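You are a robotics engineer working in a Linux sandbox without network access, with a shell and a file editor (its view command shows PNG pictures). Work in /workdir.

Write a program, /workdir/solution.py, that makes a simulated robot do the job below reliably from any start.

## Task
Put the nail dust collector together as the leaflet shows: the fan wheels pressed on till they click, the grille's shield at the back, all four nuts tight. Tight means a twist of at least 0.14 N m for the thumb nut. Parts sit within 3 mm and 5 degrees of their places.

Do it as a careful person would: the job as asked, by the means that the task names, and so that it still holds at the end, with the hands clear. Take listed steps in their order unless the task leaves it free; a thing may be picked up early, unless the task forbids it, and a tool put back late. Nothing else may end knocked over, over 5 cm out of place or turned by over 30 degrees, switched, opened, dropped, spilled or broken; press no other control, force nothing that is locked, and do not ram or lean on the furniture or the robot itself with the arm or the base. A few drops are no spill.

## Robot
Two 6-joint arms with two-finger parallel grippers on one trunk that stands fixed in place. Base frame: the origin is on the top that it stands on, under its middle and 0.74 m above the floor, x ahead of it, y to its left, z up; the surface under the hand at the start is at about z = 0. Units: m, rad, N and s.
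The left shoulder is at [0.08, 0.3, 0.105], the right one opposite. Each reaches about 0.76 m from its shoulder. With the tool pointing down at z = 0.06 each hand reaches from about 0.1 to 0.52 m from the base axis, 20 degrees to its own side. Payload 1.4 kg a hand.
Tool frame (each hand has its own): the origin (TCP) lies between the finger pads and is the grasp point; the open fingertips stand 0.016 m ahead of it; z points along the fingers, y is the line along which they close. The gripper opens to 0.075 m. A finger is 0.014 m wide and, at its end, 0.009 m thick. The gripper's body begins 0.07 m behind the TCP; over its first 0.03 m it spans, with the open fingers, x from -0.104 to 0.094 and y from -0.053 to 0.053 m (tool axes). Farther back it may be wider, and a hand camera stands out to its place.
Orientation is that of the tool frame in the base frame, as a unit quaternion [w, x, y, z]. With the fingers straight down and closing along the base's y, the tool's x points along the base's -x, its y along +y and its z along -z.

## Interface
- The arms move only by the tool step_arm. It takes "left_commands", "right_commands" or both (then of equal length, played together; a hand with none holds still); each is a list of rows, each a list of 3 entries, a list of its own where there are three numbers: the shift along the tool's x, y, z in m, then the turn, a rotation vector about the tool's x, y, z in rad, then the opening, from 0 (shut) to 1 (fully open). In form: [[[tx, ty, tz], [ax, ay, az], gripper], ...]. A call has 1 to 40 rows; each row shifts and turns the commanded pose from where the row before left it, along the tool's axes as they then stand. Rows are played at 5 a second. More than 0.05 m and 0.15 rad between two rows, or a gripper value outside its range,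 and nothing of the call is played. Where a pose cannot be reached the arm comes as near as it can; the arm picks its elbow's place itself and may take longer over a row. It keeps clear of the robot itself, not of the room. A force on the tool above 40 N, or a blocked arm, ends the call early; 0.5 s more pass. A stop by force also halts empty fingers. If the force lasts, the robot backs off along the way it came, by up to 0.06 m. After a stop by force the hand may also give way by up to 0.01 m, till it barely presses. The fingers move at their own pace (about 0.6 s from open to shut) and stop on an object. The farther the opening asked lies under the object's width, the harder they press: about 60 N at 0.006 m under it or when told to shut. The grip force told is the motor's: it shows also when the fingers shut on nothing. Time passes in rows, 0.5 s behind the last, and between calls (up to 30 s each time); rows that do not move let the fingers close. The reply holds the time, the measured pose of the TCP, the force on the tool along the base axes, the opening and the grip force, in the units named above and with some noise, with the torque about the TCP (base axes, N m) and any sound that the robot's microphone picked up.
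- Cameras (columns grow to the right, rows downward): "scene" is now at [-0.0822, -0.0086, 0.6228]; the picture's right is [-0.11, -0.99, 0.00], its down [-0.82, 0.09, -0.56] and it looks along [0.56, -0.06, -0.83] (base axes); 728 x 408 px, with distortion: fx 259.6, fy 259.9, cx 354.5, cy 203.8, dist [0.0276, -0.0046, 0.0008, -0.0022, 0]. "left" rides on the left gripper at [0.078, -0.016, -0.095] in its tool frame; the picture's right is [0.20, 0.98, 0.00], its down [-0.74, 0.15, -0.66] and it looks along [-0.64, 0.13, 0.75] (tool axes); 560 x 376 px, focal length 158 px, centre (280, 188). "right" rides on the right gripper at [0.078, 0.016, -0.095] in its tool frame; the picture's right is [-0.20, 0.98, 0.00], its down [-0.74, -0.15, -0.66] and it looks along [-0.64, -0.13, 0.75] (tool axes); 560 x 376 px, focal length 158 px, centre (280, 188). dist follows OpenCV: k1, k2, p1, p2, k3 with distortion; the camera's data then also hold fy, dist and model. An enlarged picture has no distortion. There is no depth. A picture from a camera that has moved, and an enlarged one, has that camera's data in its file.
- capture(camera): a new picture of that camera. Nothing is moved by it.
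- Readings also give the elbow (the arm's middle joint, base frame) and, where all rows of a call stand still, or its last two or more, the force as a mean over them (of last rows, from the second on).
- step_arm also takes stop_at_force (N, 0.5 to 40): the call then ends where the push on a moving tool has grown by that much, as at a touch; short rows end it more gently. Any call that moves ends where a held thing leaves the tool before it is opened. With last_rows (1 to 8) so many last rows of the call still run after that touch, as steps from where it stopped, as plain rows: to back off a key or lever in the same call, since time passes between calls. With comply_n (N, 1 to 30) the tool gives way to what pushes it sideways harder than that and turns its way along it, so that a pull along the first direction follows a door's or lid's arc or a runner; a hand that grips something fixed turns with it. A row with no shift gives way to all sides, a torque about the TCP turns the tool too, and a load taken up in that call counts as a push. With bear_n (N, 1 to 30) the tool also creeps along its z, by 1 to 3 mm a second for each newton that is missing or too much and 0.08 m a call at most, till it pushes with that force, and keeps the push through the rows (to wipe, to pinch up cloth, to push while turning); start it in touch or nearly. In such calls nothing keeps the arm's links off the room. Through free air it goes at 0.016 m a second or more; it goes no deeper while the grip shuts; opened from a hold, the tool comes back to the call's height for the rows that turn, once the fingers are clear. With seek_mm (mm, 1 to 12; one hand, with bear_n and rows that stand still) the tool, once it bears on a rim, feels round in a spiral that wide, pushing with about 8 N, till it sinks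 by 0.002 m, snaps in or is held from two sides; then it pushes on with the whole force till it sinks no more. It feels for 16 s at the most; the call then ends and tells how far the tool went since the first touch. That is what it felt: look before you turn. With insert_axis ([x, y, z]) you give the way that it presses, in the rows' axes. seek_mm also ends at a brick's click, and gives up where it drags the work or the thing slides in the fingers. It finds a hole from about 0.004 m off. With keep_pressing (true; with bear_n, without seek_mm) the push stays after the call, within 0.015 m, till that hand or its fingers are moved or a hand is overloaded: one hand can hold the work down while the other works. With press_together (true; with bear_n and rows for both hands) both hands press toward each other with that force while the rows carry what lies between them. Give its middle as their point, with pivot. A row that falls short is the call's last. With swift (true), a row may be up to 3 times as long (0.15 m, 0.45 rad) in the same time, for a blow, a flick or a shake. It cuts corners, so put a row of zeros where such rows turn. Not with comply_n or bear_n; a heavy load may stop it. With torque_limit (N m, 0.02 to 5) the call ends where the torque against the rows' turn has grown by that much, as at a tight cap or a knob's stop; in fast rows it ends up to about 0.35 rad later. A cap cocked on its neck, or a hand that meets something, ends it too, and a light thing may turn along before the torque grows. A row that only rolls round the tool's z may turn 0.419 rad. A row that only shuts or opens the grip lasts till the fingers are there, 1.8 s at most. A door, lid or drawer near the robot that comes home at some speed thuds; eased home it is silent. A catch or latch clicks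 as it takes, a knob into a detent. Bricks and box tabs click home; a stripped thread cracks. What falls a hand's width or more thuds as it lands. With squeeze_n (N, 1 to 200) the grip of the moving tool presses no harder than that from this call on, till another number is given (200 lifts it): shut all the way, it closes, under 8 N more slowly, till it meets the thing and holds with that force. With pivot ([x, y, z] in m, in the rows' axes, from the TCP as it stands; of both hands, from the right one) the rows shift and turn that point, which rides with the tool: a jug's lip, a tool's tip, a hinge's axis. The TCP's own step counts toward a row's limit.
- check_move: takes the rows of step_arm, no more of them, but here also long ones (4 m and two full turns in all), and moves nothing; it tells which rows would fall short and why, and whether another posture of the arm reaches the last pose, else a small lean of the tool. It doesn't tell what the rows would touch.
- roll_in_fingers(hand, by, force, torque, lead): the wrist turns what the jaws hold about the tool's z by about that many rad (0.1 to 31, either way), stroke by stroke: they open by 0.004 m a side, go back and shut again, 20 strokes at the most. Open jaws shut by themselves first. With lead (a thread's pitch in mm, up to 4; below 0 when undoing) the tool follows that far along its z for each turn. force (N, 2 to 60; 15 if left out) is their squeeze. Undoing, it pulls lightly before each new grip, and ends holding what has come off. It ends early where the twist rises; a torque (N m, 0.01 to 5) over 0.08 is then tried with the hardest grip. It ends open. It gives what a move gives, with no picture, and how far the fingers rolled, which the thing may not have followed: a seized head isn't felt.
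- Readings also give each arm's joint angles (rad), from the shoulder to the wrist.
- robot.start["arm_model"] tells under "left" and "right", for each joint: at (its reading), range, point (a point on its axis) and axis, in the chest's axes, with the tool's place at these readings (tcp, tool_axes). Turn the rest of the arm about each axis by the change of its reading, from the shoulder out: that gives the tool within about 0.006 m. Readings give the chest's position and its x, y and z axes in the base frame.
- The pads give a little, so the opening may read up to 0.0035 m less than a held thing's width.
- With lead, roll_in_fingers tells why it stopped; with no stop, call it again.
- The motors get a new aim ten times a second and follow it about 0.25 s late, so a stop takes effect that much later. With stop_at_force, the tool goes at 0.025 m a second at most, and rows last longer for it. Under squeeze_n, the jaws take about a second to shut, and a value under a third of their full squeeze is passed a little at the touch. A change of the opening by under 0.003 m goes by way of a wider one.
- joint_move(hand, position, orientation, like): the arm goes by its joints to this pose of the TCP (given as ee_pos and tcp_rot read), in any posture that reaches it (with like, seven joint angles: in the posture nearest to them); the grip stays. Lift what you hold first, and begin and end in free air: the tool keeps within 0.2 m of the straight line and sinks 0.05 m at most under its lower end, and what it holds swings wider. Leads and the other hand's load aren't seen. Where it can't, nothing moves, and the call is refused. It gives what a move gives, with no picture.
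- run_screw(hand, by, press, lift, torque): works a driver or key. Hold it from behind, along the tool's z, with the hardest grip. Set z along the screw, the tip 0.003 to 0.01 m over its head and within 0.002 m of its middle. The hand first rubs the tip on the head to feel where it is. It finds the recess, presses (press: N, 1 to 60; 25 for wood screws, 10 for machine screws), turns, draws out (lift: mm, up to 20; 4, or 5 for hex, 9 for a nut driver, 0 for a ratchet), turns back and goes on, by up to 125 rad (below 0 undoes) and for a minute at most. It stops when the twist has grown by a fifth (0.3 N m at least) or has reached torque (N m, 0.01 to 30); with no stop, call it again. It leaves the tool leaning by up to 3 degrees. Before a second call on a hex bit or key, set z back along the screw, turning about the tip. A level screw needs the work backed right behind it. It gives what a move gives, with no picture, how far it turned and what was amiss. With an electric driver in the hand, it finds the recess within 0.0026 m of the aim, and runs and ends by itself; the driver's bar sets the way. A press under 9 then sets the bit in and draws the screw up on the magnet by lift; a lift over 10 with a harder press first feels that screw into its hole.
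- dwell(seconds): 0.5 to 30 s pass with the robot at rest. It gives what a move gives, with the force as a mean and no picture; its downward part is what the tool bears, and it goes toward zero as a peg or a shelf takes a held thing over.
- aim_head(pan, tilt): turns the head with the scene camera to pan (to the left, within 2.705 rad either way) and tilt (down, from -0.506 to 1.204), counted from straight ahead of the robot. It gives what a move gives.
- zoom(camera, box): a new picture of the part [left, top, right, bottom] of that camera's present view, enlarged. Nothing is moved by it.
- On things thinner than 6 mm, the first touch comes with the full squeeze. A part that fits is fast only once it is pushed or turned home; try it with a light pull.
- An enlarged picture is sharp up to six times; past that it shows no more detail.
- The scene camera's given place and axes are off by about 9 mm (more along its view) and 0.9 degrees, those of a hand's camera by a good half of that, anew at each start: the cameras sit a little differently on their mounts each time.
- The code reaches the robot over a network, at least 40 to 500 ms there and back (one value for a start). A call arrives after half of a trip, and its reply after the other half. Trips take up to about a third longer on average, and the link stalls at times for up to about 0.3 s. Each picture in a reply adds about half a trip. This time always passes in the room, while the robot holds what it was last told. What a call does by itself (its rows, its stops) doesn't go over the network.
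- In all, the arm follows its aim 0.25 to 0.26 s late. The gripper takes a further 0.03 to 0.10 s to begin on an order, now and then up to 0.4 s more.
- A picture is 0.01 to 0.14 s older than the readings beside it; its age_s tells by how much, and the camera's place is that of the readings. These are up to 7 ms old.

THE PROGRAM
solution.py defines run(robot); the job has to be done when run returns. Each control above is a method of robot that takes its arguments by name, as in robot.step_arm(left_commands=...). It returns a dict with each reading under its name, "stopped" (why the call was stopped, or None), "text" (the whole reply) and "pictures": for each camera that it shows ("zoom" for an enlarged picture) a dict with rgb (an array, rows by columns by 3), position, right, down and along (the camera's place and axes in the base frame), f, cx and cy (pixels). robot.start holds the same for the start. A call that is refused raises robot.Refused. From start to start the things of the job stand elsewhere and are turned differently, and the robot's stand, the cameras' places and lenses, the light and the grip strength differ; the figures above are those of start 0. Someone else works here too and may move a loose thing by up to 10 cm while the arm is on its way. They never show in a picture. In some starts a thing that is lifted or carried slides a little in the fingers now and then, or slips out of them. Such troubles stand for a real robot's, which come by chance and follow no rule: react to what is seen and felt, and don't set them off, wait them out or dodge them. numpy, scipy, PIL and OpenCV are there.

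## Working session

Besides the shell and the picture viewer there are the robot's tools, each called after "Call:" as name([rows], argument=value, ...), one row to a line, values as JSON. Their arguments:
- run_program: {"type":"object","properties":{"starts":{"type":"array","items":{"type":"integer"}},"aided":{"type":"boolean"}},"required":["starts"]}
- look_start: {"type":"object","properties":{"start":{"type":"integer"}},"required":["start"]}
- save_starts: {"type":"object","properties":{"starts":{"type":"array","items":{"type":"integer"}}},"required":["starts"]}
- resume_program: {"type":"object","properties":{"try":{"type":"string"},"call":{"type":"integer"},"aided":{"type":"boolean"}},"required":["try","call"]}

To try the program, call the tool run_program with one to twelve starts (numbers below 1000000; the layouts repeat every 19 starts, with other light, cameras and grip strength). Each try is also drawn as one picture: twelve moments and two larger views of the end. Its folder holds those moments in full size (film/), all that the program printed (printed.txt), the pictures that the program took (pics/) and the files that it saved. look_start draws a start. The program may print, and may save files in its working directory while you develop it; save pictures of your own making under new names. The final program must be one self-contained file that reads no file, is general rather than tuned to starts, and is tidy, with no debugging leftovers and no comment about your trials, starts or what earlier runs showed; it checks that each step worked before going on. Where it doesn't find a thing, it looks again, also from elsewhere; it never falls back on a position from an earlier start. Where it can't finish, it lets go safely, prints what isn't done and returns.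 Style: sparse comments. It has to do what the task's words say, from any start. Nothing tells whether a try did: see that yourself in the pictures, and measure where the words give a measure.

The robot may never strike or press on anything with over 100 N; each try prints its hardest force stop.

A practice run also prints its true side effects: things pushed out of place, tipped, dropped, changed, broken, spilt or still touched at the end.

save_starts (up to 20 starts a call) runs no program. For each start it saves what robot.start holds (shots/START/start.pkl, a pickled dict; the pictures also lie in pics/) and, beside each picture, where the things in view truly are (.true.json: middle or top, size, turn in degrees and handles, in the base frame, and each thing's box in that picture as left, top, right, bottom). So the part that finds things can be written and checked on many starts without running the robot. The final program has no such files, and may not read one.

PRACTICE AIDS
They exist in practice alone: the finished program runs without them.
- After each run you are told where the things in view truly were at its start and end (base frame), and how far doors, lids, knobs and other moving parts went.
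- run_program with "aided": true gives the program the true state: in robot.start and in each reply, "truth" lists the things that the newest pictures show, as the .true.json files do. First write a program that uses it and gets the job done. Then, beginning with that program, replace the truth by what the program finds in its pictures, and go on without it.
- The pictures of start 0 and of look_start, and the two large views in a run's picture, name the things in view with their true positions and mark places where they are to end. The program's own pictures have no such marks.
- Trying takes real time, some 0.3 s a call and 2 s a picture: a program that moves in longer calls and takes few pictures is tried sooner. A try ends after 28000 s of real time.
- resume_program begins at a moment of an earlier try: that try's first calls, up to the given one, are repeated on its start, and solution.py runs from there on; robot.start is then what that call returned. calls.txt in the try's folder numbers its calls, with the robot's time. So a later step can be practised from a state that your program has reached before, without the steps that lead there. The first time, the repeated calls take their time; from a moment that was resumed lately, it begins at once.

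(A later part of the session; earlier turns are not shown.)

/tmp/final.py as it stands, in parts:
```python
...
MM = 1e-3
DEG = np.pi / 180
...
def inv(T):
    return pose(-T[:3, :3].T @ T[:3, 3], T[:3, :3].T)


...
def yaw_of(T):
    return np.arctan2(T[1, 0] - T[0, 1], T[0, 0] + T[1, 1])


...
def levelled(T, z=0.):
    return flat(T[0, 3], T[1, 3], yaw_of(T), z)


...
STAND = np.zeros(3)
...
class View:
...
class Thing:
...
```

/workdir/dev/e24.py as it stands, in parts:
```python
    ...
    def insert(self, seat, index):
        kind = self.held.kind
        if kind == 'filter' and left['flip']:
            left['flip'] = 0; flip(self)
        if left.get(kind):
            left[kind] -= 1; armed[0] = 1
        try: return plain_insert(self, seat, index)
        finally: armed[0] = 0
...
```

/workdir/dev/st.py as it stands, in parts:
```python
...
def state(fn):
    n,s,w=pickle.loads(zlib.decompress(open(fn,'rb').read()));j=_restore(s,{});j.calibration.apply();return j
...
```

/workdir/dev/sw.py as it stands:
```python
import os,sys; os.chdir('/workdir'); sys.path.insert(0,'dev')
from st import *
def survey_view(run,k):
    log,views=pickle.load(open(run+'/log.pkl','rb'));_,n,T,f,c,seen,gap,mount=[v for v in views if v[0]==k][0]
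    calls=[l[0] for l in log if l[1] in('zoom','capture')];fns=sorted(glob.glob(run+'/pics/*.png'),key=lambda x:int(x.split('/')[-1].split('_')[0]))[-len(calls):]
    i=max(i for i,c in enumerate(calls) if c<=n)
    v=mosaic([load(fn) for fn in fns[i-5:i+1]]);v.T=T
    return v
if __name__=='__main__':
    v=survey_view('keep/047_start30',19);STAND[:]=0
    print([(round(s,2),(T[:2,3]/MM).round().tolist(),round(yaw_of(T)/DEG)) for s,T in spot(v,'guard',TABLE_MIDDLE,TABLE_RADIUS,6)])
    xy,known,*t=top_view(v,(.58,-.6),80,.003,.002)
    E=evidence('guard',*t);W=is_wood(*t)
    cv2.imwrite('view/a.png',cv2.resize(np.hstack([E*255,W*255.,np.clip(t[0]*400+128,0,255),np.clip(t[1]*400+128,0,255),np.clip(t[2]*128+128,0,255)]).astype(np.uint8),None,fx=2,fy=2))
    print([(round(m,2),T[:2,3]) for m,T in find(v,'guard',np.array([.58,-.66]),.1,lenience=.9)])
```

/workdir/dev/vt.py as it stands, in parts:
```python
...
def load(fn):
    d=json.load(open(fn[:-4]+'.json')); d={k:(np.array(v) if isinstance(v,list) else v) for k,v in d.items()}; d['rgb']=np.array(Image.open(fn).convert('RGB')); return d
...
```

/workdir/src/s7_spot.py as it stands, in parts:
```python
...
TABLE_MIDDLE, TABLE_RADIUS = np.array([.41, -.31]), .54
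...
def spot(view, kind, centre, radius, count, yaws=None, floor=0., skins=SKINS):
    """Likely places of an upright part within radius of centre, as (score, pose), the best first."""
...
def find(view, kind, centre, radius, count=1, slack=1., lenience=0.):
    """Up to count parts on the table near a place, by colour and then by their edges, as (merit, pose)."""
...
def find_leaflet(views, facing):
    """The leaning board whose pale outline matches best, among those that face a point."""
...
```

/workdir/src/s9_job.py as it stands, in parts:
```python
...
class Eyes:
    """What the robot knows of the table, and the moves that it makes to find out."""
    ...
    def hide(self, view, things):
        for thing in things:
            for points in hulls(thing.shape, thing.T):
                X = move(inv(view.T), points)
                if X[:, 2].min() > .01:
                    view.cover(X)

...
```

```bash
cd /workdir; cat dev/st.py; cat src/s3_view.py; cat src/s5_world.py
```

```text
from lib import *
import zlib
for _f in sorted(glob.glob('/workdir/src/t[1-9]*.py')): exec(compile(open(_f).read(),_f,'exec'))
_h=open('/workdir/dev/hook.py').read();exec(_h[_h.index('def _restore'):_h.index('def run')])
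MMDEG=np.repeat([MM,DEG],3)
def note(*a,**k): pass
def state(fn):
    n,s,w=pickle.loads(zlib.decompress(open(fn,'rb').read()));j=_restore(s,{});j.calibration.apply();return j
def replay(run,k,back=0):
    log,views=pickle.load(open(run+'/log.pkl','rb'));_,n,T,f,c,seen,gap,mount=[v for v in views if v[0]==k][0]
    calls=[l[0] for l in log if l[1] in('zoom','capture')];fns=sorted(glob.glob(run+'/pics/*.png'),key=lambda x:int(x.split('/')[-1].split('_')[0]))[-len(calls):]
    fn=fns[max(i for i,c in enumerate(calls) if c<=n)-back]
    v=View(load(fn));v.T=T
    for side in (-1, 1):
        v.cover(move(inv(mount), np.array([(x, side * (gap / MM / 2 + y), z) for z, xs, ys in ((18, (-9, 9), (0, 5)), (-20, (-45, 14), (0, 10)), (-66, (-70, 17), (0, 27))) for x in xs for y in ys]) * MM))
    return v,seen,[l for l in log if l[0]<=n and 'right_ee_pos' in l[3]][-1][3]

def truth(run,k,name):
    log,views=pickle.load(open(run+'/log.pkl','rb'));n=[v for v in views if v[0]==k][0][1]
    r=[l for l in log if l[0]<=n and l[1] in('zoom','capture')][-1][3]
    return [t for t in r['truth'] if t['name'].endswith(name)]
def overlay(v,shape,T,others=(),gamma=1):
    im=np.clip((v.rgb/np.percentile(v.rgb,99.5))**gamma*255,0,255).astype(np.uint8)
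    if T is not None:
        for p in v.visible(shape,T,others,5)[1]: cv2.circle(im,tuple(np.rint(p*16).astype(int)),9,(255,0,0),-1,cv2.LINE_AA,4)
    return im
def sheet(ims,cols=3,fn='view/a.png'):
    ims=list(ims)+[0*ims[0]]*(-len(ims)%cols)
    cv2.imwrite('/workdir/'+fn,np.vstack([np.hstack(ims[i:i+cols]) for i in range(0,len(ims),cols)])[...,::-1])


# ---------------------------------------------------------------- pictures and edge fitting

class View:
    def __init__(self, picture):
        rgb = np.asarray(picture['rgb'])
        self.f, self.centre = picture['f'], np.array([picture['cx'], picture['cy']]) - .5
        if picture.get('dist') is not None:
            ideal = np.array([[self.f, 0, self.centre[0]], [0, self.f, self.centre[1]], [0, 0, 1]])
            real = ideal.copy()
            real[1, 1] = picture['fy']
            rgb = cv2.undistort(rgb, real, np.asarray(picture['dist'], float), None, ideal)
        self.rgb = rgb
        self.size = np.array(rgb.shape[1::-1])
        self.log = np.log(cv2.GaussianBlur(rgb.astype(np.float32), (0, 0), .7) + 40)
        U, _, V = np.linalg.svd(np.c_[picture['right'], picture['down'], picture['along']])
        self.T = pose(picture['position'], U @ V)
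        self.mask = np.zeros(rgb.shape[:2], np.uint8)

    def project(self, X):
        return X[..., :2] / np.maximum(X[..., 2:], 1e-3) * self.f + self.centre

    def shows(self, u, border=3):
        i = np.rint(np.clip(u, 0, self.size - 1)).astype(int)
        return ((u > border) & (u < self.size - 1 - border)).all(-1) & (self.mask[i[..., 1], i[..., 0]] == 0)

    def cover(self, X):
        hull = cv2.convexHull(np.clip(self.project(X), -2e4, 2e4).astype(np.int32))
        cv2.fillConvexPoly(self.mask, hull, 1)

    @staticmethod
    def sample(image, u):
        u = u.astype(np.float32)
        return cv2.remap(image, u[..., 0], u[..., 1], cv2.INTER_LINEAR, borderMode=cv2.BORDER_REPLICATE)

    def visible(self, shape, T, others=(), gap=3., most=900):
        """Edge points in sight of a shape at T (camera frame), with their pixels and normals."""
        eye = inv(T)[:3, 3]
        E = shape.outline(eye)
        X = move(T, E[:, :3])
        u = self.project(X)
        along = self.project(X + E[:, 3:6] @ T[:3, :3].T * MM) - u
        normal = unit(along)[:, ::-1] * [-1, 1]
        wall = self.project(X + np.outer(np.minimum(E[:, 6], .02), T[:3, 2])) - u
        ok = (X[:, 2] > .03) & self.shows(u) & ((E[:, 6] == 1) | (np.abs((wall * normal).sum(1)) > 4))
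        walk = np.cumsum(np.minimum(np.linalg.norm(np.diff(u, axis=0, prepend=u[:1]), axis=1) / gap, 1))
        ok &= np.diff(np.floor(walk), prepend=0) > 0
        ok &= np.cumsum(ok) % (ok.sum() // most + 1) == 0
        ok[ok] = ~shape.hides(E[ok, :3], eye)
        for other, place in others:
            ok[ok] = ~other.hides(move(inv(place), X[ok]), inv(place)[:3, 3])
        return E[ok, :3], u[ok], normal[ok]

    def edges(self, u, normal, reach):
        """Offsets and strengths of the three strongest edges along each normal."""
        s = np.arange(-reach - 1, reach + 1.01, .5)
        line = u[:, None] + normal[:, None] * s[:, None]
        along = (normal[:, ::-1] * [-1, 1])[:, None]
        profile = sum(self.sample(self.log, line + along * k) for k in (-1.2, 0, 1.2)) / 3
        slope = np.linalg.norm(profile[:, 2:] - profile[:, :-2], axis=2)
        a, b, c = slope[:, :-2], slope[:, 1:-1], slope[:, 2:]
        peak = np.where((b > a) & (b >= c) & (b > .012) & self.shows(line[:, 2:-2], 1), b, 0)
        offset = s[2:-2] + .25 * (a - c) / np.minimum(a - 2 * b + c, -1e-9)
        best = np.argsort(-peak, 1)[:, :3]
        return np.take_along_axis(offset, best, 1), np.take_along_axis(peak, best, 1)

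    def fit(self, shape, T, spread, reaches=(8, 4, 2.5), others=()):
        """Refines T on the picture's edges; spread is its uncertainty in the shape's own axes.

        Returns the pose, the share of the edges that were found and the information gained.
        """
        guess, prior = T, np.diag(np.asarray(spread, float) ** -2)
        for reach in reaches:
            P, u, normal = self.visible(shape, T, others)
            if len(P) < 12:
                return guess, 0., 0 * prior
            offset, strength = self.edges(u, normal, reach)
            merit = np.minimum(strength / .08, 1) * np.sqrt(strength / np.maximum(strength[:, :1], 1e-9))
            rows = np.arange(len(P))
            for scale in np.geomspace(reach / 1.5, max(reach / 4, .6), 5):
                X = move(T, P)
                miss = ((self.project(X) - u) * normal).sum(1)[:, None] - offset
                vote = merit / (1 + (miss / scale) ** 2) ** 2
                miss, vote = miss[rows, vote.argmax(1)], vote.max(1)
                push = np.c_[normal, -(normal * X[:, :2] / X[:, 2:]).sum(1)] * self.f / X[:, 2:] @ T[:3, :3]
                J = np.c_[push, np.cross(P, push)]
                weighted = J.T * vote / (2 * scale) ** 2
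                information = weighted @ J
                T = T @ twist(-np.linalg.solve(information + prior, weighted @ miss + prior @ untwist(inv(guess) @ T)))
        aligned = np.divide(*self.slopes(self.project(move(T, P))[None], normal))[0] > .85
        found = (np.abs(miss) < 1) & (vote > .05) & aligned
        weakest = np.linalg.eigvals(np.linalg.solve(normal.T @ normal + np.eye(2), normal[found].T @ normal[found]))
        return T, (found.mean() + weakest.real.min()) / 2, information

    @cached_property
    def tints(self):
        r, g, b = np.moveaxis(np.log(cv2.GaussianBlur(self.rgb.astype(np.float32), (0, 0), .6) + 6), 2, 0)
        return np.dstack([r - g, g - b, (r + g + b) / 3])

    @cached_property
    def gradient(self):
        smooth = cv2.GaussianBlur(self.log, (0, 0), 1.2)
        gx, gy = (cv2.Sobel(smooth, cv2.CV_32F, *k) / 8 for k in ((1, 0), (0, 1)))
        return np.dstack([(gx * gx).sum(2), 2 * (gx * gy).sum(2), (gy * gy).sum(2)])

    def slopes(self, u, normal):
        """The squared gradient at each pixel along the normal, and in all."""
        xx, xy, yy = np.moveaxis(self.sample(self.gradient, u), -1, 0)
        a, b = np.moveaxis(normal.astype(np.float32), -1, 0)
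        return np.maximum(xx * a * a + xy * a * b + yy * b * b, 0), xx + yy + 1e-9

    def strength(self, u, normal):
        across, total = self.slopes(u, normal)
        return np.minimum(np.sqrt(across) / .03, 1) * (across / (total + 1e-4)) ** 2

    def search(self, shape, T, span, others=(), count=3):
        """The best matches as (score, pose) when the outline is shifted by up to span pixels."""
        P, _, normal = self.visible(shape, T, others, gap=6, most=500)
        if len(P) < 8:
            return [(0., T)]
        X = move(T, P)
        u = self.project(X)
        pan, tilt = (self.project(X @ rot(a / self.f).T) - u for a in np.eye(3)[:2])
        s = np.arange(-span, span + .1, 1.5)
        score = np.array([self.strength(u + a * pan + s[:, None, None] * tilt, normal).mean(1) for a in s])
        peaks = sorted(np.argwhere(score == cv2.dilate(score, np.ones((3, 3)))), key=lambda p: -score[tuple(p)])
        return [(score[i, j], pose(R=rot(np.array([s[i], s[j], 0]) / self.f)) @ T) for i, j in peaks[:count]]


# ---------------------------------------------------------------- the things on the table

# With the shoulder farther back than this, the elbow would near the wall behind the robot.
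FARTHEST_BACK = -.7


class Thing:
    def __init__(self, kind, T):
        self.kind, self.shape, self.T = kind, SHAPES[kind], T
        self.seat, self.fast, self.turned, self.stud = None, False, 0., None
        self.doubtful = False

    @property
    def astray(self):
        """Whether it is loose and does not stand level on the table."""
        return self.seat is None and (abs(self.T[2, 3]) > 1e-6 or lean_of(self.T) > .01)

    @property
    def leeway(self):
        """How much wider than the part the fingers open."""
        return .016 if self.astray else .022

    @property
    def middle(self):
        return move(self.T, self.shape.top / 2 * UP)

    def corners(self, T=None):
        x, y = self.shape.half
        box = [(a, b, c) for a in (-x, x) for b in (-y, y) for c in (0, self.shape.top)]
        return move(self.T if T is None else T, box)


class Relief:
    """Heights over the table, spread sideways by a margin, with headroom over the loose parts."""
    CELL, LOW, SIZE = .002, np.array([-.3, -1.]), np.array([640, 760])

    def __init__(self, things, fixed=None, margin=0., headroom=0.):
        self.map = np.zeros(self.SIZE, np.float32) if fixed is None else fixed.copy()
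        for thing in things:
            corners = thing.corners()
            (i, j), (k, m) = self.cell(corners.min(0)), self.cell(corners.max(0)) + 2
            xy = self.LOW + self.CELL * np.stack(np.mgrid[i:k, j:m], -1)
            h = thing.shape.height(move(inv(levelled(thing.T)), np.dstack([xy, 0 * xy[..., 0]]))[..., :2])
            base = thing.T[2, 3] + headroom * (thing.seat is None and thing.kind != 'case')
            patch = self.map[i:k, j:m]
            patch[:] = np.maximum(patch, np.where(h > 0, h + base, 0)[:patch.shape[0], :patch.shape[1]])
        size = 2 * int(round(margin / self.CELL)) + 1
        self.map = cv2.dilate(self.map, cv2.getStructuringElement(cv2.MORPH_ELLIPSE, (size, size)))

    @classmethod
    def cell(cls, P):
        return np.clip(np.rint((P[..., :2] - cls.LOW) / cls.CELL).astype(int), 0, cls.SIZE - 1)

    def at(self, P):
        i = self.cell(P)
        return self.map[i[..., 0], i[..., 1]]

    def clearance(self, P):
        return (P[..., 2] - self.at(P)).min(-1)


def robot_relief(arm):
    """The arm's own foot, the idle hand and the camera's pole, the last also where the controller takes it to be."""
    q = np.array([1.4, -.1, 2.1, 1.1, 1.57, 0])
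    error = (move(fk(q + arm.error(q)), -.085 * UP) - move(fk(q), -.085 * UP) + STAND)[:2]
    foot, heights = FOOT + STAND[:2], np.zeros(Relief.SIZE, np.float32)
    discs = [(foot + [0, y], .04, .012) for y in (-.065, -.03, .03, .065)]
    discs += [((0, 0), .04, .1), (error, .048, .115), (foot, .045, .12), ((0, 0), .025, .7), (error, .03, .7)]
    for xy, radius, height in discs:
        cv2.circle(heights, Relief.cell(np.array(xy))[::-1].tolist(), int(radius / Relief.CELL), height, -1)
    heights[:Relief.cell(np.array([.52, 0]))[0], Relief.cell(np.array([0, .23]))[1]:] = .7
    return heights


def arm_points(q, hand):
    """Points on the hand and the links, and the shoulder's place and axis."""
    T, joints, axes = chain(q)
    links = np.vstack([np.linspace(joints[1], joints[2], 7)[3:], np.linspace(joints[2], joints[3], 6), joints[4:]])
    behind = np.cross(UP, axes[1])
    around = [axes[1] * a + behind * b - .035 * UP for a, b in ((-.04, 0), (0, -.04), (.04, 0), (0, .04))]
    return np.vstack([move(T, hand), *[links + step for step in around]]), joints[1], axes[1]


def fold(q, hand):
    """How near the hand comes to the upper arm."""
    T, joints, _ = chain(q)
    P, upper_arm = move(T, hand) - joints[1], joints[2] - joints[1]
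    return np.linalg.norm(P - np.outer(np.clip(P @ upper_arm / (upper_arm @ upper_arm), 0, 1), upper_arm), axis=1).min()


def plan_travel(start, goal, hand, things, fixed, allows, room=.018):
    """A way between two postures: the shoulder rises over the parts, and it bends round what is tall."""
    low, tight, wide = Relief(things, None, .012), Relief([], fixed, .002), Relief([], fixed, .026)
    lifts, random = np.arange(0, 1.1, .025), np.random.default_rng(0)
    farthest = min(FARTHEST_BACK, start[1], goal[1])

    def risk(P):
        return 9 * (low.clearance(P) < room) + 9 * (tight.clearance(P) < 0) + .3 * (wide.clearance(P) < room)

    def straight(a, b):
        length = max(np.linalg.norm(fk(a)[:3, 3] - fk(b)[:3, 3]) / .015, np.abs(b - a).max() / .08)
        return np.linspace(a, b, int(length) + 2)

    def least_lift(q):
        P, pivot, axis = arm_points(q, hand)
        turns = np.array([rot(-axis * lift).T for lift in lifts])
        return lifts[np.argmin(lifts + risk((P - pivot) @ turns + pivot))]

    def lifted(line):
        # The shoulder's angle follows the hull of its limits, so the arm rises once and comes down once.
        limit = line[:, 1] - [least_lift(q) for q in line]
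        limit = np.minimum(limit, np.minimum(np.r_[limit[1:], limit[-1]], np.r_[limit[0], limit[:-1]]) + .01)
        hull = [0]
        while hull[-1] < len(line) - 1:
            i = hull[-1]
            hull.append(i + 1 + int(np.argmin((limit[i + 1:] - limit[i]) / np.arange(1, len(line) - i))))
        line[:, 1] = np.maximum(np.interp(np.arange(len(line)), hull, limit[hull]), farthest)
        return line

    best = np.inf, np.inf, None
    for attempt in range(40):
        via = start + (goal - start) * random.uniform(-.1, 1.1, 6) + random.normal(size=6) * .007 * attempt
        via = np.clip(via, Q_LOW + .05, Q_HIGH - .05)
        line = lifted(np.vstack([straight(start, via), straight(via, goal)[1:]]) if attempt else straight(start, goal))
        danger = sum(risk(arm_points(q, hand)[0]) + 100 * max(.04 - fold(q, hand), 0) for q in line)
        if danger + .05 * len(line) < best[0] and danger < 40:
            danger += 12 * (not allows(line))
            best = min(best, (danger + .05 * len(line), danger, line), key=lambda o: o[0])
        if best[1] < .06 * attempt + .01:
            break
    return best[2] if best[1] < 40 else None
```

```bash
cd /workdir; ls keep/047_start30 | head -50; grep -n -E "survey|TROUBLE|search" keep/047_start30/log.txt | cut -c1-200 | head -60; cat dev/hook.py
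```

```text
calls.txt
film
film.png
log.pkl
log.txt
o001.jpg
o002.jpg
o003.jpg
o004.jpg
o005.jpg
o006.jpg
o007.jpg
o008.jpg
o009.jpg
o010.jpg
o011.jpg
o012.jpg
o013.jpg
o014.jpg
o015.jpg
o016.jpg
o017.jpg
o018.jpg
o019.jpg
o020.jpg
o021.jpg
o022.jpg
o023.jpg
o024.jpg
o025.jpg
o026.jpg
o027.jpg
o028.jpg
o029.jpg
o030.jpg
o031.jpg
o032.jpg
o033.jpg
o034.jpg
o035.jpg
o036.jpg
o037.jpg
pics
printed.txt
solution.py
2:9 7s survey grille [(np.float64(0.5), 397.0, -440.0)] 
3:9 7s survey rest [(np.float64(0.42), 774.0, -432.0)] 
4:9 7s survey filter [(np.float64(0.43), 740.0, -554.0), (np.float64(0.17), 632.0, -456.0)] 
5:9 7s survey guard [] 
6:9 7s survey wheel [(np.float64(0.61), 160.0, -190.0), (np.float64(0.6), 305.0, -271.0)] 
7:9 7s survey motor [(np.float64(0.3), 245.0, -109.0), (np.float64(0.23), 412.0, -156.0)] 
8:9 7s survey nut [(np.float64(0.49), 380.0, -59.0), (np.float64(0.49), 336.0, -129.0), (np.float64(0.49), 341.0, -12.0), (np.float64(0.41), 443.0, -105.0)] 
20:44 63s survey grille [(np.float64(0.5), 388.0, -446.0)] 
21:44 63s survey rest [(np.float64(0.45), 752.0, -430.0)] 
22:44 63s survey filter [(np.float64(0.43), 732.0, -558.0), (np.float64(0.18), 624.0, -461.0)] 
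23:44 63s survey guard [] 
24:44 63s survey wheel [(np.float64(0.62), 149.0, -197.0), (np.float64(0.61), 295.0, -278.0)] 
25:44 63s survey motor [(np.float64(0.3), 235.0, -116.0), (np.float64(0.22), 402.0, -162.0)] 
26:44 63s survey nut [(np.float64(0.49), 369.0, -65.0), (np.float64(0.49), 330.0, -18.0), (np.float64(0.43), 326.0, -135.0), (np.float64(0.43), 432.0, -111.0)] 
49:128 179s survey grille [(np.float64(0.49), 388.0, -446.0)] 
50:128 179s survey rest [(np.float64(0.43), 757.0, -432.0)] 
51:128 179s survey filter [(np.float64(0.43), 732.0, -558.0), (np.float64(0.17), 624.0, -461.0)] 
52:128 179s survey guard [] 
53:128 179s survey wheel [(np.float64(0.63), 149.0, -197.0), (np.float64(0.61), 295.0, -278.0)] 
54:128 179s survey motor [(np.float64(0.23), 377.0, -231.0)] 
55:128 179s survey nut [(np.float64(0.36), 433.0, -111.0), (np.float64(0.33), 445.0, -170.0), (np.float64(0.26), 438.0, -218.0), (np.float64(0.22), 389.0, -289.0)] 
62:139 206s TROUBLE the case slipped out 
64:152 217s survey grille [(np.float64(0.49), 388.0, -446.0)] 
65:152 217s survey rest [(np.float64(0.44), 772.0, -438.0)] 
66:152 217s survey filter [(np.float64(0.48), 619.0, -459.0), (np.float64(0.43), 732.0, -558.0)] 
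67:152 217s survey guard [] 
68:152 217s survey wheel [(np.float64(0.63), 149.0, -197.0), (np.float64(0.61), 295.0, -278.0)] 
69:152 217s survey motor [] 
70:152 217s survey nut [(np.float64(0.27), 387.0, -232.0), (np.float64(0.26), 434.0, -111.0), (np.float64(0.21), 449.0, -170.0)] 
83:194 289s survey grille [(np.float64(0.5), 387.0, -449.0)] 
84:194 289s survey rest [(np.float64(0.43), 764.0, -441.0)] 
85:194 289s survey filter [(np.float64(0.43), 618.0, -464.0), (np.float64(0.42), 732.0, -564.0)] 
86:194 289s survey guard [] 
87:194 289s survey wheel [(np.float64(0.66), 150.0, -198.0), (np.float64(0.63), 295.0, -280.0)] 
88:194 289s survey motor [(np.float64(0.22), 378.0, -234.0), (np.float64(0.18), 492.0, -175.0)] 
89:194 289s survey nut [(np.float64(0.56), 440.0, -222.0), (np.float64(0.4), 434.0, -114.0), (np.float64(0.35), 449.0, -174.0)] 
91:204 299s survey grille [(np.float64(0.5), 387.0, -449.0)] 
92:204 299s survey rest [(np.float64(0.45), 764.0, -442.0)] 
93:204 299s survey filter [(np.float64(0.44), 618.0, -464.0), (np.float64(0.41), 732.0, -564.0)] 
94:204 299s survey guard [] 
95:204 299s survey wheel [(np.float64(0.64), 150.0, -198.0), (np.float64(0.6), 295.0, -280.0)] 
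96:204 299s survey motor [(np.float64(0.23), 378.0, -234.0), (np.float64(0.18), 492.0, -175.0)] 
97:204 299s survey nut [(np.float64(0.54), 440.0, -222.0), (np.float64(0.4), 434.0, -114.0), (np.float64(0.33), 449.0, -174.0)] 
98:208 313s search guard [ 174.6 -335.5] [] [(0.2, 179.0, -185.0, 41.0), (0.19, 323.0, -421.0, 28.0)] #20
99:212 319s search guard [404.6 -29.2] [] [(0.41, 266.0, -64.0, 76.0), (0.26, 321.0, -62.0, 76.0)] #21
100:216 324s search guard [  54.2 -100.1] [] [(0.26, 321.0, -62.0, 76.0), (0.18, -15.0, 72.0, -0.0)] #22
101:220 328s search guard [190.4  35.5] [] [(0.55, 249.0, -62.0, 78.0), (0.38, 216.0, -14.0, 65.0)] #23
102:224 332s search guard [ 323.3 -156.2] [] [(0.33, 318.0, -75.0, 65.0), (0.3, 273.0, -113.0, 64.0)] #24
103:228 337s search guard [ 336.3 -416.8] [] [(0.41, 375.0, -435.0, 2.0), (0.2, 432.0, -486.0, 3.0)] #25
104:232 341s search guard [ 560. -300.] [] [(0.2, 432.0, -486.0, 3.0), (0.17, 662.0, -408.0, 35.0)] #26
105:236 345s search guard [ 623.6 -505.7] [] [(0.41, 649.0, -490.0, 20.0), (0.34, 762.0, -671.0, -1.0)] #27
106:240 352s search guard [254.6 -30.2] [] [(0.42, 246.0, -62.0, 78.0), (0.35, 220.0, -4.0, 64.0)] #28
115:265 395s TROUBLE the fingers missed the guard 
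117:278 406s survey grille [(np.float64(0.5), 387.0, -449.0)] 
118:278 406s survey rest [(np.float64(0.44), 764.0, -441.0)] 
119:278 406s survey filter [(np.float64(0.46), 618.0, -464.0), (np.float64(0.42), 732.0, -564.0)] 
120:278 406s survey guard [] 
121:278 406s survey wheel [(np.float64(0.64), 150.0, -198.0), (np.float64(0.6), 295.0, -280.0)] 
122:278 406s survey motor [(np.float64(0.23), 378.0, -234.0), (np.float64(0.18), 492.0, -175.0)] 
123:278 406s survey nut [(np.float64(0.56), 440.0, -222.0), (np.float64(0.41), 434.0, -114.0), (np.float64(0.33), 449.0, -174.0)] 


import pickle as _pickle, time as _time, base64 as _b64, zlib as _zlib, traceback as _tb
np.set_printoptions(precision=1, suppress=True, linewidth=200)
MMDEG = np.repeat([MM, DEG], 3)
class Logged:
    def __init__(s, robot, n=0):
        s._r = robot; s.start = robot.start; s.Refused = robot.Refused; s.n = n; s.clock = 0; s.log = []
    def __getattr__(s, name):
        f = getattr(s._r, name)
        def g(**k):
            s.n += 1
            if s.clock > DEV.get('limit', 3400): raise KeyboardInterrupt
            r = f(**k); s.clock = r.get('clock', s.clock)
            s.log.append((s.n, name, k, {a: b for a, b in r.items() if a != 'pictures'}))
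            if r.get('stopped'): note('STOPPED', name, r['stopped'])
            for line in r['text'].split('\n'):
                if 'thud' in line or 'crack' in line: note('HEARD', line)
            return r
        return g
_L = None
_file = open('log.txt', 'w')
_count = [0]
def note(*a, pic=None):
    tag = ''
    if pic:
        view, shape, T = pic; im = view.rgb.copy(); _count[0] += 1
        im[(view.mask > 0) & (cv2.erode(view.mask, np.ones((3, 3))) == 0)] = (0, 255, 255)
        try:
            for p in view.visible(shape, T, (), 5)[1]: cv2.circle(im, tuple(np.rint(p * 16).astype(int)), 9, (255, 0, 0), -1, cv2.LINE_AA, 4)
        except Exception: pass
        tag = f'#{_count[0]}'; cv2.imwrite(f'o{_count[0]:03d}.jpg', im[..., ::-1], [cv2.IMWRITE_JPEG_QUALITY, 90])
        if DEV.get('views', 1): _views.append((_count[0], _L.n, view.T, view.f, view.centre, T, _job and _job.arm.gap, _job and _job.arm.mount))
    print(f'{_L.n} {_L.clock:.0f}s', *a, tag, file=_file, flush=True)
_views = []
_job = None
def checkpoint(job):
    robot = job.robot; job.robot = job.arm.robot = None; reply = job.arm.reply; job.arm.reply = {k: v for k, v in reply.items() if k != 'pictures'}
    def plain(o, seen):
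        if isinstance(o, (Eyes, Arm, Calibration, Thing)):
            if id(o) in seen: return ('@ref', seen[id(o)])
            seen[id(o)] = len(seen); k = seen[id(o)]
            return ('@obj', type(o).__name__, k, {a: plain(b, seen) for a, b in o.__dict__.items() if a != 'shape'})
        if isinstance(o, list): return [plain(x, seen) for x in o]
        if isinstance(o, dict): return {a: plain(b, seen) for a, b in o.items()}
        return o
    whole = {k: (v if k != 'rgb' else v * 0) for k, v in robot.start['pictures']['right'].items()}
    open(f'state{_L.n}.z', 'wb').write(_zlib.compress(_pickle.dumps((_L.n, plain(job, {}), whole)), 9))
    job.robot = job.arm.robot = robot
    note('CHECKPOINT', len(job.seated))
    if 13 - len(job.todo()) >= DEV.get('until', 99): raise KeyboardInterrupt
def _restore(o, seen):
    if isinstance(o, tuple) and o and isinstance(o[0], str) and o[0] == '@ref': return seen[o[1]]
    if isinstance(o, tuple) and o and isinstance(o[0], str) and o[0] == '@obj':
        x = seen[o[2]] = object.__new__(globals()[o[1]])
        for a, b in o[3].items(): setattr(x, a, _restore(b, seen))
        if o[1] == 'Thing': x.shape = SHAPES[x.kind]; x.__dict__.setdefault('doubtful', False)
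        return x
    if isinstance(o, list): return [_restore(x, seen) for x in o]
    if isinstance(o, dict): return {a: _restore(b, seen) for a, b in o.items()}
    return o
def run(robot):
    global _L, _job
    t = _time.time(); _L = Logged(robot)
    if DEV.get('state'):
        _L.n, state, whole = _pickle.loads(_zlib.decompress(_b64.b64decode(DEV['state'])))
        _L.start = dict(robot.start, pictures={'right': whole})
        _job = _restore(state, {}); _job.robot = _job.arm.robot = _L; _job.calibration.apply()
        _job.arm.heard = ''
        if not hasattr(_job, 'troubles'): _job.troubles, _job.random, _job.source = 0, np.random.default_rng(0), None
        _job.__dict__.setdefault('ghosts', []); _job.__dict__.setdefault('refused', [])
        for x in _job.things: x.__dict__.setdefault('stud', None); x.__dict__.setdefault('doubtful', False)
        if not hasattr(_job, 'ready'):
            _job.ready = True
            for x in _job.things: x.fast = x.seat is not None; x.turned = 0.
    else:
        _job = Job(_L)
    try: (experiment if 'experiment' in globals() else Job.work)(_job)
    except KeyboardInterrupt: pass
    except Exception:
        note(_tb.format_exc()); print(_tb.format_exc()[-300:])
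    finally:
        _pickle.dump((_L.log, _views), open('log.pkl', 'wb')); note('real', round(_time.time() - t), 'cpu', round(_time.process_time()))
```

```bash
cd /workdir; ls keep/047_start30 | tail -8; cat > dev/sx.py <<'E'
import os,sys; os.chdir('/workdir'); sys.path.insert(0,'dev')
from sw import *
run='keep/047_start30'
fn=sorted(glob.glob(run+'/state*.z'))[0];print(fn)
j=state(fn)
v=survey_view(run,19)
print(j.leaflet.T[:3,3],yaw_of(j.leaflet.T)/DEG,[(t.kind,(t.T[:2,3]/MM).round()) for t in j.things])
j.hide(v,[j.leaflet]+[t for t in j.things if t.kind in('case','grille','rest','filter')])
print([(round(s,2),(T[:2,3]/MM).round().tolist(),round(yaw_of(T)/DEG)) for s,T in spot(v,'guard',TABLE_MIDDLE,TABLE_RADIUS,6)])
print([(round(m,2),T[:2,3]) for m,T in find(v,'guard',TABLE_MIDDLE,TABLE_RADIUS,2,lenience=.99)])
im=v.rgb.copy();im[(v.mask > 0) & (cv2.erode(v.mask, np.ones((3, 3))) == 0)] = (0, 255, 255)
cv2.imwrite('view/a.png',im[...,::-1])
E
python3 dev/sx.py
```

```text
o033.jpg
o034.jpg
o035.jpg
o036.jpg
o037.jpg
pics
printed.txt
solution.pyTraceback (most recent call last):
  File "/workdir/dev/sx.py", line 4, in <module>
    fn=sorted(glob.glob(run+'/state*.z'))[0];print(fn)
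       ~~~~~~~~~~~~~~~~~~~~~~~~~~~~~~~~~~^^^
IndexError: list index out of range
```

```bash
cd /workdir; cat > dev/sx.py <<'E'
import os,sys; os.chdir('/workdir'); sys.path.insert(0,'dev')
from sw import *
run='keep/047_start30';STAND[:]=0
v=survey_view(run,19)
for kind in ('grille','rest','filter'):
    f=find(v,kind,TABLE_MIDDLE,TABLE_RADIUS,1+(kind=='filter'));print(kind,[(round(m,2),T[:3,3].round(3),round(yaw_of(T)/DEG)) for m,T in f])
    Eyes.hide(None,v,[Thing(kind,levelled(T)) for _,T in f])
print([(round(s,2),(T[:2,3]/MM).round().tolist(),round(yaw_of(T)/DEG)) for s,T in spot(v,'guard',TABLE_MIDDLE,TABLE_RADIUS,6)])
print([(round(m,2),T[:2,3]) for m,T in find(v,'guard',TABLE_MIDDLE,TABLE_RADIUS,2,lenience=.99)])
im=v.rgb.copy();im[(v.mask > 0) & (cv2.erode(v.mask, np.ones((3, 3))) == 0)] = (0, 255, 255)
cv2.imwrite('view/a.png',im[...,::-1])
E
python3 dev/sx.py; grep -n guard keep/047_start30/printed.txt | head; ls runs | tail -15; grep -n -A12 "^SEATS" src/s2_shapes.py
```

```text
grille [(np.float64(0.54), array([ 0.39, -0.45, -0.  ]), 139)]
rest [(np.float64(0.46), array([ 0.76, -0.44, -0.  ]), 120)]
filter [(np.float64(0.45), array([ 0.62, -0.46, -0.  ]), 145), (np.float64(0.41), array([ 0.73, -0.56, -0.  ]), 126)]
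[(0.77, [577.0, -663.0], 65), (0.55, [62.0, -290.0], 95), (0.44, [874.0, -579.0], 45), (0.4, [269.0, -58.0], 145), (0.39, [99.0, -539.0], 165), (0.37, [605.0, -601.0], 65)]
[(np.float64(0.54), array([ 0.58, -0.67])), (np.float64(0.2), array([ 0.26, -0.06]))]
1:failed [('guard', 0)]
046_start117
046_start118
046_start120
047_start20
047_start21
047_start24
047_start26
047_start27
047_start28
047_start29
047_start30
047_start31
047_start32
047_start33
047_start34
```

View /workdir/keep/047_start30/o019.jpg

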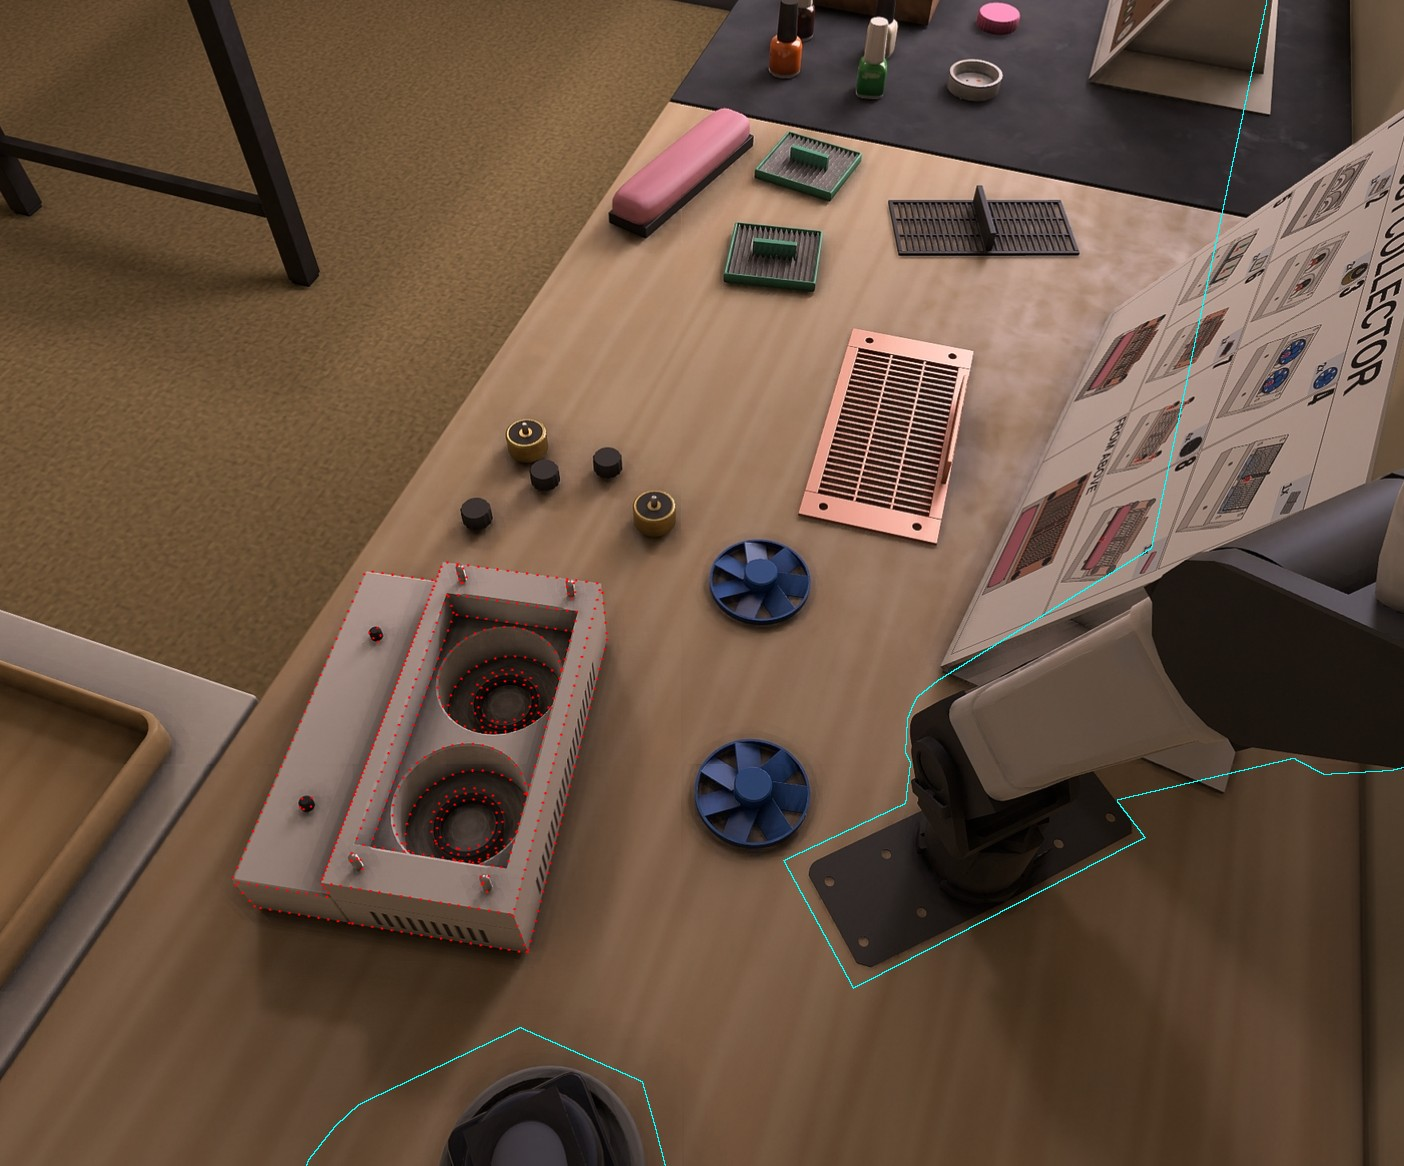

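```bash
cd /workdir; cat src/s2_shapes.py; ls keep/047_start30/pics | head -20
```

```text
# ---------------------------------------------------------------- shapes of the parts

class Shape:
    """Upright boxes (x, y, width, depth, top) and discs (x, y, diameter, top) in mm; later ones override earlier."""

    def __init__(self, *prisms, slatted=False):
        self.prisms, self.slatted = [np.array(p, float) * MM for p in prisms], slatted
        self.top = max(p[-1] for p in self.prisms)
        self.half = np.max([np.abs(p[:2]) + (p[2:4] if len(p) == 5 else p[2]) / 2 for p in self.prisms], 0)
        self.round = len(self.prisms[0]) == 4

    def height(self, xy):
        h = np.zeros(xy.shape[:-1])
        for p in self.prisms:
            dx, dy = np.abs(xy[..., 0] - p[0]), np.abs(xy[..., 1] - p[1])
            h[np.hypot(dx, dy) < p[2] / 2 if len(p) == 4 else (dx < p[2] / 2) & (dy < p[3] / 2)] = p[-1]
        return h

    @cached_property
    def grid(self):
        gx, gy = (np.arange(-h - MM, h + MM, MM / 2) for h in self.half)
        return self.height(np.stack(np.meshgrid(gx, gy, indexing='ij'), -1))

    def lookup(self, xy):
        i = np.clip(np.rint((xy + self.half + MM) / (MM / 2)).astype(int), 0, np.array(self.grid.shape) - 1)
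        return self.grid[i[..., 0], i[..., 1]]

    @cached_property
    def sole(self):
        gx, gy = (np.linspace(-h, h, int(h / .008) + 3) for h in self.half)
        xy = np.stack(np.meshgrid(gx, gy), -1).reshape(-1, 2)
        if self.round:
            xy = unit(xy) * np.abs(xy).max(1, keepdims=True)
        return np.c_[xy, np.zeros(len(xy))]

    @cached_property
    def skin(self):
        return np.vstack([self.sole, self.edges[::5, :3]])

    @staticmethod
    def upright_edge(xy, low, high):
        z = np.linspace(low, high, max(0, int((high - low) / MM)) + 2)[2:-2]
        return np.c_[np.tile(xy, (len(z), 1)), z, np.tile([0, 0, 1, 1], (len(z), 1))]

    @cached_property
    def edges(self):
        """Rows of point, direction and the height of the wall that stands on the edge (1 where none does)."""
        edges = []
        for p in self.prisms:
            if len(p) == 4:
                a = np.linspace(0, 2 * np.pi, max(24, int(2 * np.pi * p[2] / MM)), endpoint=False)
                out = np.c_[np.cos(a), np.sin(a)]
                xy = p[:2] + out * p[2] / 2
            else:
                xy, out = [], []
                for n in np.array([[1., 0], [0, 1], [-1, 0], [0, -1]]):
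                    t = n[::-1] * [-1, 1]
                    s = np.linspace(-1, 1, int(abs(t @ p[2:4]) / MM) + 2)[1:-1, None]
                    xy.append(p[:2] + (n + s * t) * p[2:4] / 2)
                    out.append(np.tile(n, (len(s), 1)))
                    corner = p[:2] + (n + t) * p[2:4] / 2
                    h = np.sort(self.height(corner + np.array([[1, 1], [1, -1], [-1, 1], [-1, -1]]) * .2 * MM))
                    edges.append(self.upright_edge(corner, *(h[2:] if h[3] - h[2] > h[1] - h[0] else h[:2])))
                xy, out = np.vstack(xy), np.vstack(out)
            inner, outer = self.height(xy - out * .2 * MM), self.height(xy + out * .2 * MM)
            wall = np.abs(inner - outer)
            ok = (wall > .1 * MM) & (inner == p[-1])
            along = np.c_[-out[:, 1], out[:, 0], 0 * wall]
            edges.append(np.c_[xy, np.maximum(inner, outer), along, np.ones(len(xy))][ok])
            edges.append(np.c_[xy, np.minimum(inner, outer), along, wall][ok])
        return np.vstack(edges)

    def outline(self, eye):
        edges = [self.edges]
        for p in self.prisms:
            d = eye[:2] - p[:2]
            if len(p) == 4 and np.hypot(*d) > p[2]:
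                for a in np.arctan2(d[1], d[0]) + np.array([1, -1]) * np.arccos(p[2] / 2 / np.hypot(*d)):
                    n = np.array([np.cos(a), np.sin(a)])
                    heights = self.lookup(p[:2] + n * (p[2] / 2 + np.array([[.45], [-.45]]) * MM))
                    edges.append(self.upright_edge(p[:2] + n * p[2] / 2, *heights))
        return np.vstack(edges)

    def solid(self, X):
        return self.lookup(X[..., :2]) > np.maximum(X[..., 2], 0) + .4 * MM

    def hides(self, P, eye, skip=1.2 * MM):
        ray = unit(eye - P) + 1e-9
        a, b = (np.r_[-self.half, 0] - P) / ray, (np.r_[self.half, self.top] - P) / ray
        near, far = np.maximum(np.minimum(a, b).max(1), skip), np.maximum(a, b).min(1)
        hit = np.flatnonzero(far > near)
        s = near[hit, None] + (far - near)[hit, None] * np.linspace(0, 1, 40) ** 1.5
        X = P[hit, None] + ray[hit, None] * s[..., None]
        hidden = np.zeros(len(P), bool)
        hidden[hit] = self.solid(X).any(1)
        return hidden


def ring(diameter, z):
    a = np.linspace(0, 2 * np.pi, 96, endpoint=False)
    return np.c_[np.cos(a) * diameter / 2, np.sin(a) * diameter / 2, 0 * a + z, -np.sin(a), np.cos(a), 0 * a, 0 * a + 1]


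def silhouette(skin, eye):
    X = (skin - eye) @ np.linalg.svd([skin.mean(0) - eye])[2].T
    hull = skin[cv2.convexHull((X[:, 1:] / X[:, :1]).astype(np.float32), returnPoints=False).ravel()]
    steps = np.roll(hull, -1, 0) - hull
    counts = (np.linalg.norm(steps, axis=1) / MM * 2).astype(int) + 1
    P = np.vstack([a + np.outer(np.arange(n) / n, step) for a, step, n in zip(hull, steps, counts)])
    return np.c_[P, np.repeat(unit(steps), counts, 0), np.ones(len(P))]


class Knob(Shape):
    """Too dark to show more than its outline, which begins at the height of its underside."""

    def __init__(self, underside, *discs):
        super().__init__(*discs)
        self.rings = np.array([ring(self.prisms[0][2], underside * MM)] + [ring(*p[2:]) for p in self.prisms])

    def outline(self, eye):
        return silhouette(np.vstack(self.rings)[:, :3], eye)


class FallenKnob(Knob):
    """Tipped over, it also shows its faces and the boss that it stood on."""
    BOSS, UNDERSIDE, BORE = 12 * MM, 4.6 * MM, 5 * MM

    def __init__(self, *discs):
        super().__init__(self.UNDERSIDE / MM, *discs)
        self.boss = np.vstack([ring(self.BOSS, 0), ring(self.BOSS, self.UNDERSIDE)])[:, :3]
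        self.skin = np.vstack([self.boss, *self.rings[..., :3]])

    def outline(self, eye):
        faces = [ring(self.BOSS, 0), ring(self.BORE, 0)] * int(eye[2] < 0) + [self.rings[-1]] * int(eye[2] > self.top)
        return np.vstack([super().outline(eye), silhouette(self.boss, eye), *faces, *self.rings[:int(eye[2] < 0)]])

    def solid(self, X):
        within = (X[..., 2] > self.UNDERSIDE + .4 * MM) | (np.hypot(X[..., 0], X[..., 1]) < self.BOSS / 2 - .4 * MM)
        return super().solid(X) & within


class Cushion(Shape):
    """A rounded block on a plate."""

    def __init__(self, plate, radii, top, powers):
        super().__init__((0, 0, 2 * radii[0], 2 * radii[1], top - 5), (0, 0, 1.8 * radii[0], 1.6 * radii[1], top))
        self.plate, self.radii, self.powers = Shape((0, 0, *plate)), np.array(radii) * MM, powers
        self.middle = (top - radii[2]) * MM * UP
        a, b = np.meshgrid(np.linspace(0, 2 * np.pi, 73), np.linspace(-1.5, 1.5, 31))
        rays = np.dstack([np.cos(a) * np.cos(b), np.sin(a) * np.cos(b), np.sin(b)]).reshape(-1, 3) * self.radii
        self.skin = self.middle + rays / self.gauge(self.middle + rays)[:, None]

    def gauge(self, X, inset=0.):
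        (x, y, z), (m, n) = np.moveaxis(np.abs(X - self.middle) / (self.radii - inset), -1, 0), self.powers
        return ((x ** m + y ** m) ** (n / m) + z ** n) ** (1 / n)

    def solid(self, X):
        return self.plate.solid(X) | (self.gauge(X, .25 * MM) < 1)

    def outline(self, eye):
        return np.vstack([self.plate.edges, silhouette(self.skin, eye)])


WELLS = [(-43.4, 29.5), (43.4, 29.5)]
STUDS = [(x, 29.5 + y) for x in (-98, 98) for y in (-36, 36)]
PINS = [*[(x, y, 4.6, 78.5) for x, y in STUDS], (-60, -57, 8, 46.4), (60, -57, 8, 46.4)]
SHAPES = {
    'case': Shape((0, -53.1, 220, 58.6, 42), (0, 29.3, 220, 106.2, 64.8), (0, 29.5, 171.5, 85.7, 41.4),
                  *[(x, y, d, z) for x, y in WELLS for d, z in ((78, 5.5), (43.1, 16.4), (36.1, 7.7))], *PINS),
    'closed': Shape((0, -53.1, 220, 58.6, 42), (0, 29.4, 220.6, 106.8, 64.8), (0, 29.4, 220, 106, 67.8),
                    (0, 29.5, 172, 86, 67.5), (0, 78.3, 100, 3.2, 92.8), *PINS),
    'motor': Shape((0, 0, 31.8, 18.6), (0, 0, 26.7, 19.7), (0, 0, 10, 19.9), (0, 0, 4.8, 27.5)),
    'wheel': Shape((0, 0, 73, 6.4), (0, 0, 70.1, 6.2), (0, 0, 23.3, 16)),
    'guard': Shape((0, 0, 169.6, 83.7, 2.8), (0, 0, 5.2, 83.7, 22)),
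    'filter': Shape((0, 0, 78.4, 83.2, 8.8), (0, 0, 74.3, 78.4, 8.6), (0, 0, 6.2, 40.3, 20.3)),
    'grille': Shape((0, 0, 220, 106, 3), (0, 0, 172, 86, 2.7), (0, 48.8, 100, 3.2, 28),
                    *[(x, y - 29.5, 6.4, 0) for x, y in STUDS] * 3, slatted=True),
    'nut': Knob(5.3, (0, 0, 21.5, 14.7), (0, 0, 20.2, 16.5)),
    'rest': Cushion((192, 41.7, 13), (98.2, 22.5, 13.2), 35.4, (6.2, 3.7)),
    'leaflet': Shape(*[(4, 4 * i, 436, 193 - 8 * i, 14.5 * i + 6) for i in range(19)]),
}
FALLEN = dict(SHAPES, nut=FallenKnob((0, 0, 21.5, 15.3), (0, 0, 19.6, 16.5)))
# The parts that may come to rest any way up, and those that may land on their backs.
TUMBLERS, PLATES = ('motor', 'nut'), ('guard', 'filter', 'grille')
000_left.json
000_left.png
000_right.json
000_right.png
000_scene.json
000_scene.png
004_scene.json
004_scene.png
005_zoom.json
005_zoom.png
006_zoom.json
006_zoom.png
007_zoom.json
007_zoom.png
008_zoom.json
008_zoom.png
009_zoom.json
009_zoom.png
010_zoom.json
010_zoom.png
```

```bash
cd /workdir; cat > dev/sx.py <<'E'
import os,sys; os.chdir('/workdir'); sys.path.insert(0,'dev')
from sw import *
run=sys.argv[1];STAND[:]=0
v=survey_view(run,1)
views=[View(load(run+'/pics/000_scene.png')),View(load(sorted(glob.glob(run+'/pics/*_scene.png'))[1]))]
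T=find(v,'case',TABLE_MIDDLE,.45,slack=6)[0][1]
v.T=levelled(T)@inv(T)@v.T
c=inv(views[1].T)@v.T
for o in views:o.T=o.T@c
L=find_leaflet(views,levelled(T)[:2,3]);print(L[:3,3],yaw_of(L)/DEG)
Eyes.hide(None,v,[Thing('leaflet',L)])
im=v.rgb.copy();im[(v.mask > 0) & (cv2.erode(v.mask, np.ones((3, 3))) == 0)] = (0, 255, 255)
ims=[cv2.resize(im,None,fx=.6,fy=.6)]
for o in views:
    Eyes.hide(None,o,[Thing('leaflet',L)]);im=o.rgb.copy();im[(o.mask > 0) & (cv2.erode(o.mask, np.ones((3, 3))) == 0)] = (0, 255, 255);ims.append(im)
r=np.vstack(ims[1:]);r=cv2.resize(r,None,fx=ims[0].shape[0]/r.shape[0],fy=ims[0].shape[0]/r.shape[0])
cv2.imwrite('view/a.png',np.hstack([ims[0],r])[...,::-1])
E
python3 dev/sx.py keep/047_start30; grep -i -m2 -A3 leaflet keep/047_start30/pics/000_scene.json | head; python3 - <<'E'
import pickle
log,v=pickle.load(open('/workdir/keep/047_start30/log.pkl','rb'))
for l in log[:12]:
    for t in l[3].get('truth',[]):
        if 'leaf' in t['name']: print(t);break
E
```

```text
{'name': 'dust collector leaflet', 'centre': [0.223, -0.578, 0.133], 'size': [0.42, 0.193, 0.265], 'yaw': 126.0, 'tilt': 0, 'foot_top_z': [0.0, 0.265]}
{'name': 'dust collector leaflet', 'centre': [0.223, -0.578, 0.133], 'size': [0.42, 0.193, 0.265], 'yaw': 126.0, 'tilt': 0, 'foot_top_z': [0.0, 0.265]}Traceback (most recent call last):
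  File "/workdir/dev/sx.py", line 6, in <module>
    T=find(v,'case',TABLE_MIDDLE,.45,slack=6)[0][1]
      ~~~~~~~~~~~~~~~~~~~~~~~~~~~~~~~~~~~~~~~^^^
IndexError: list index out of range
```

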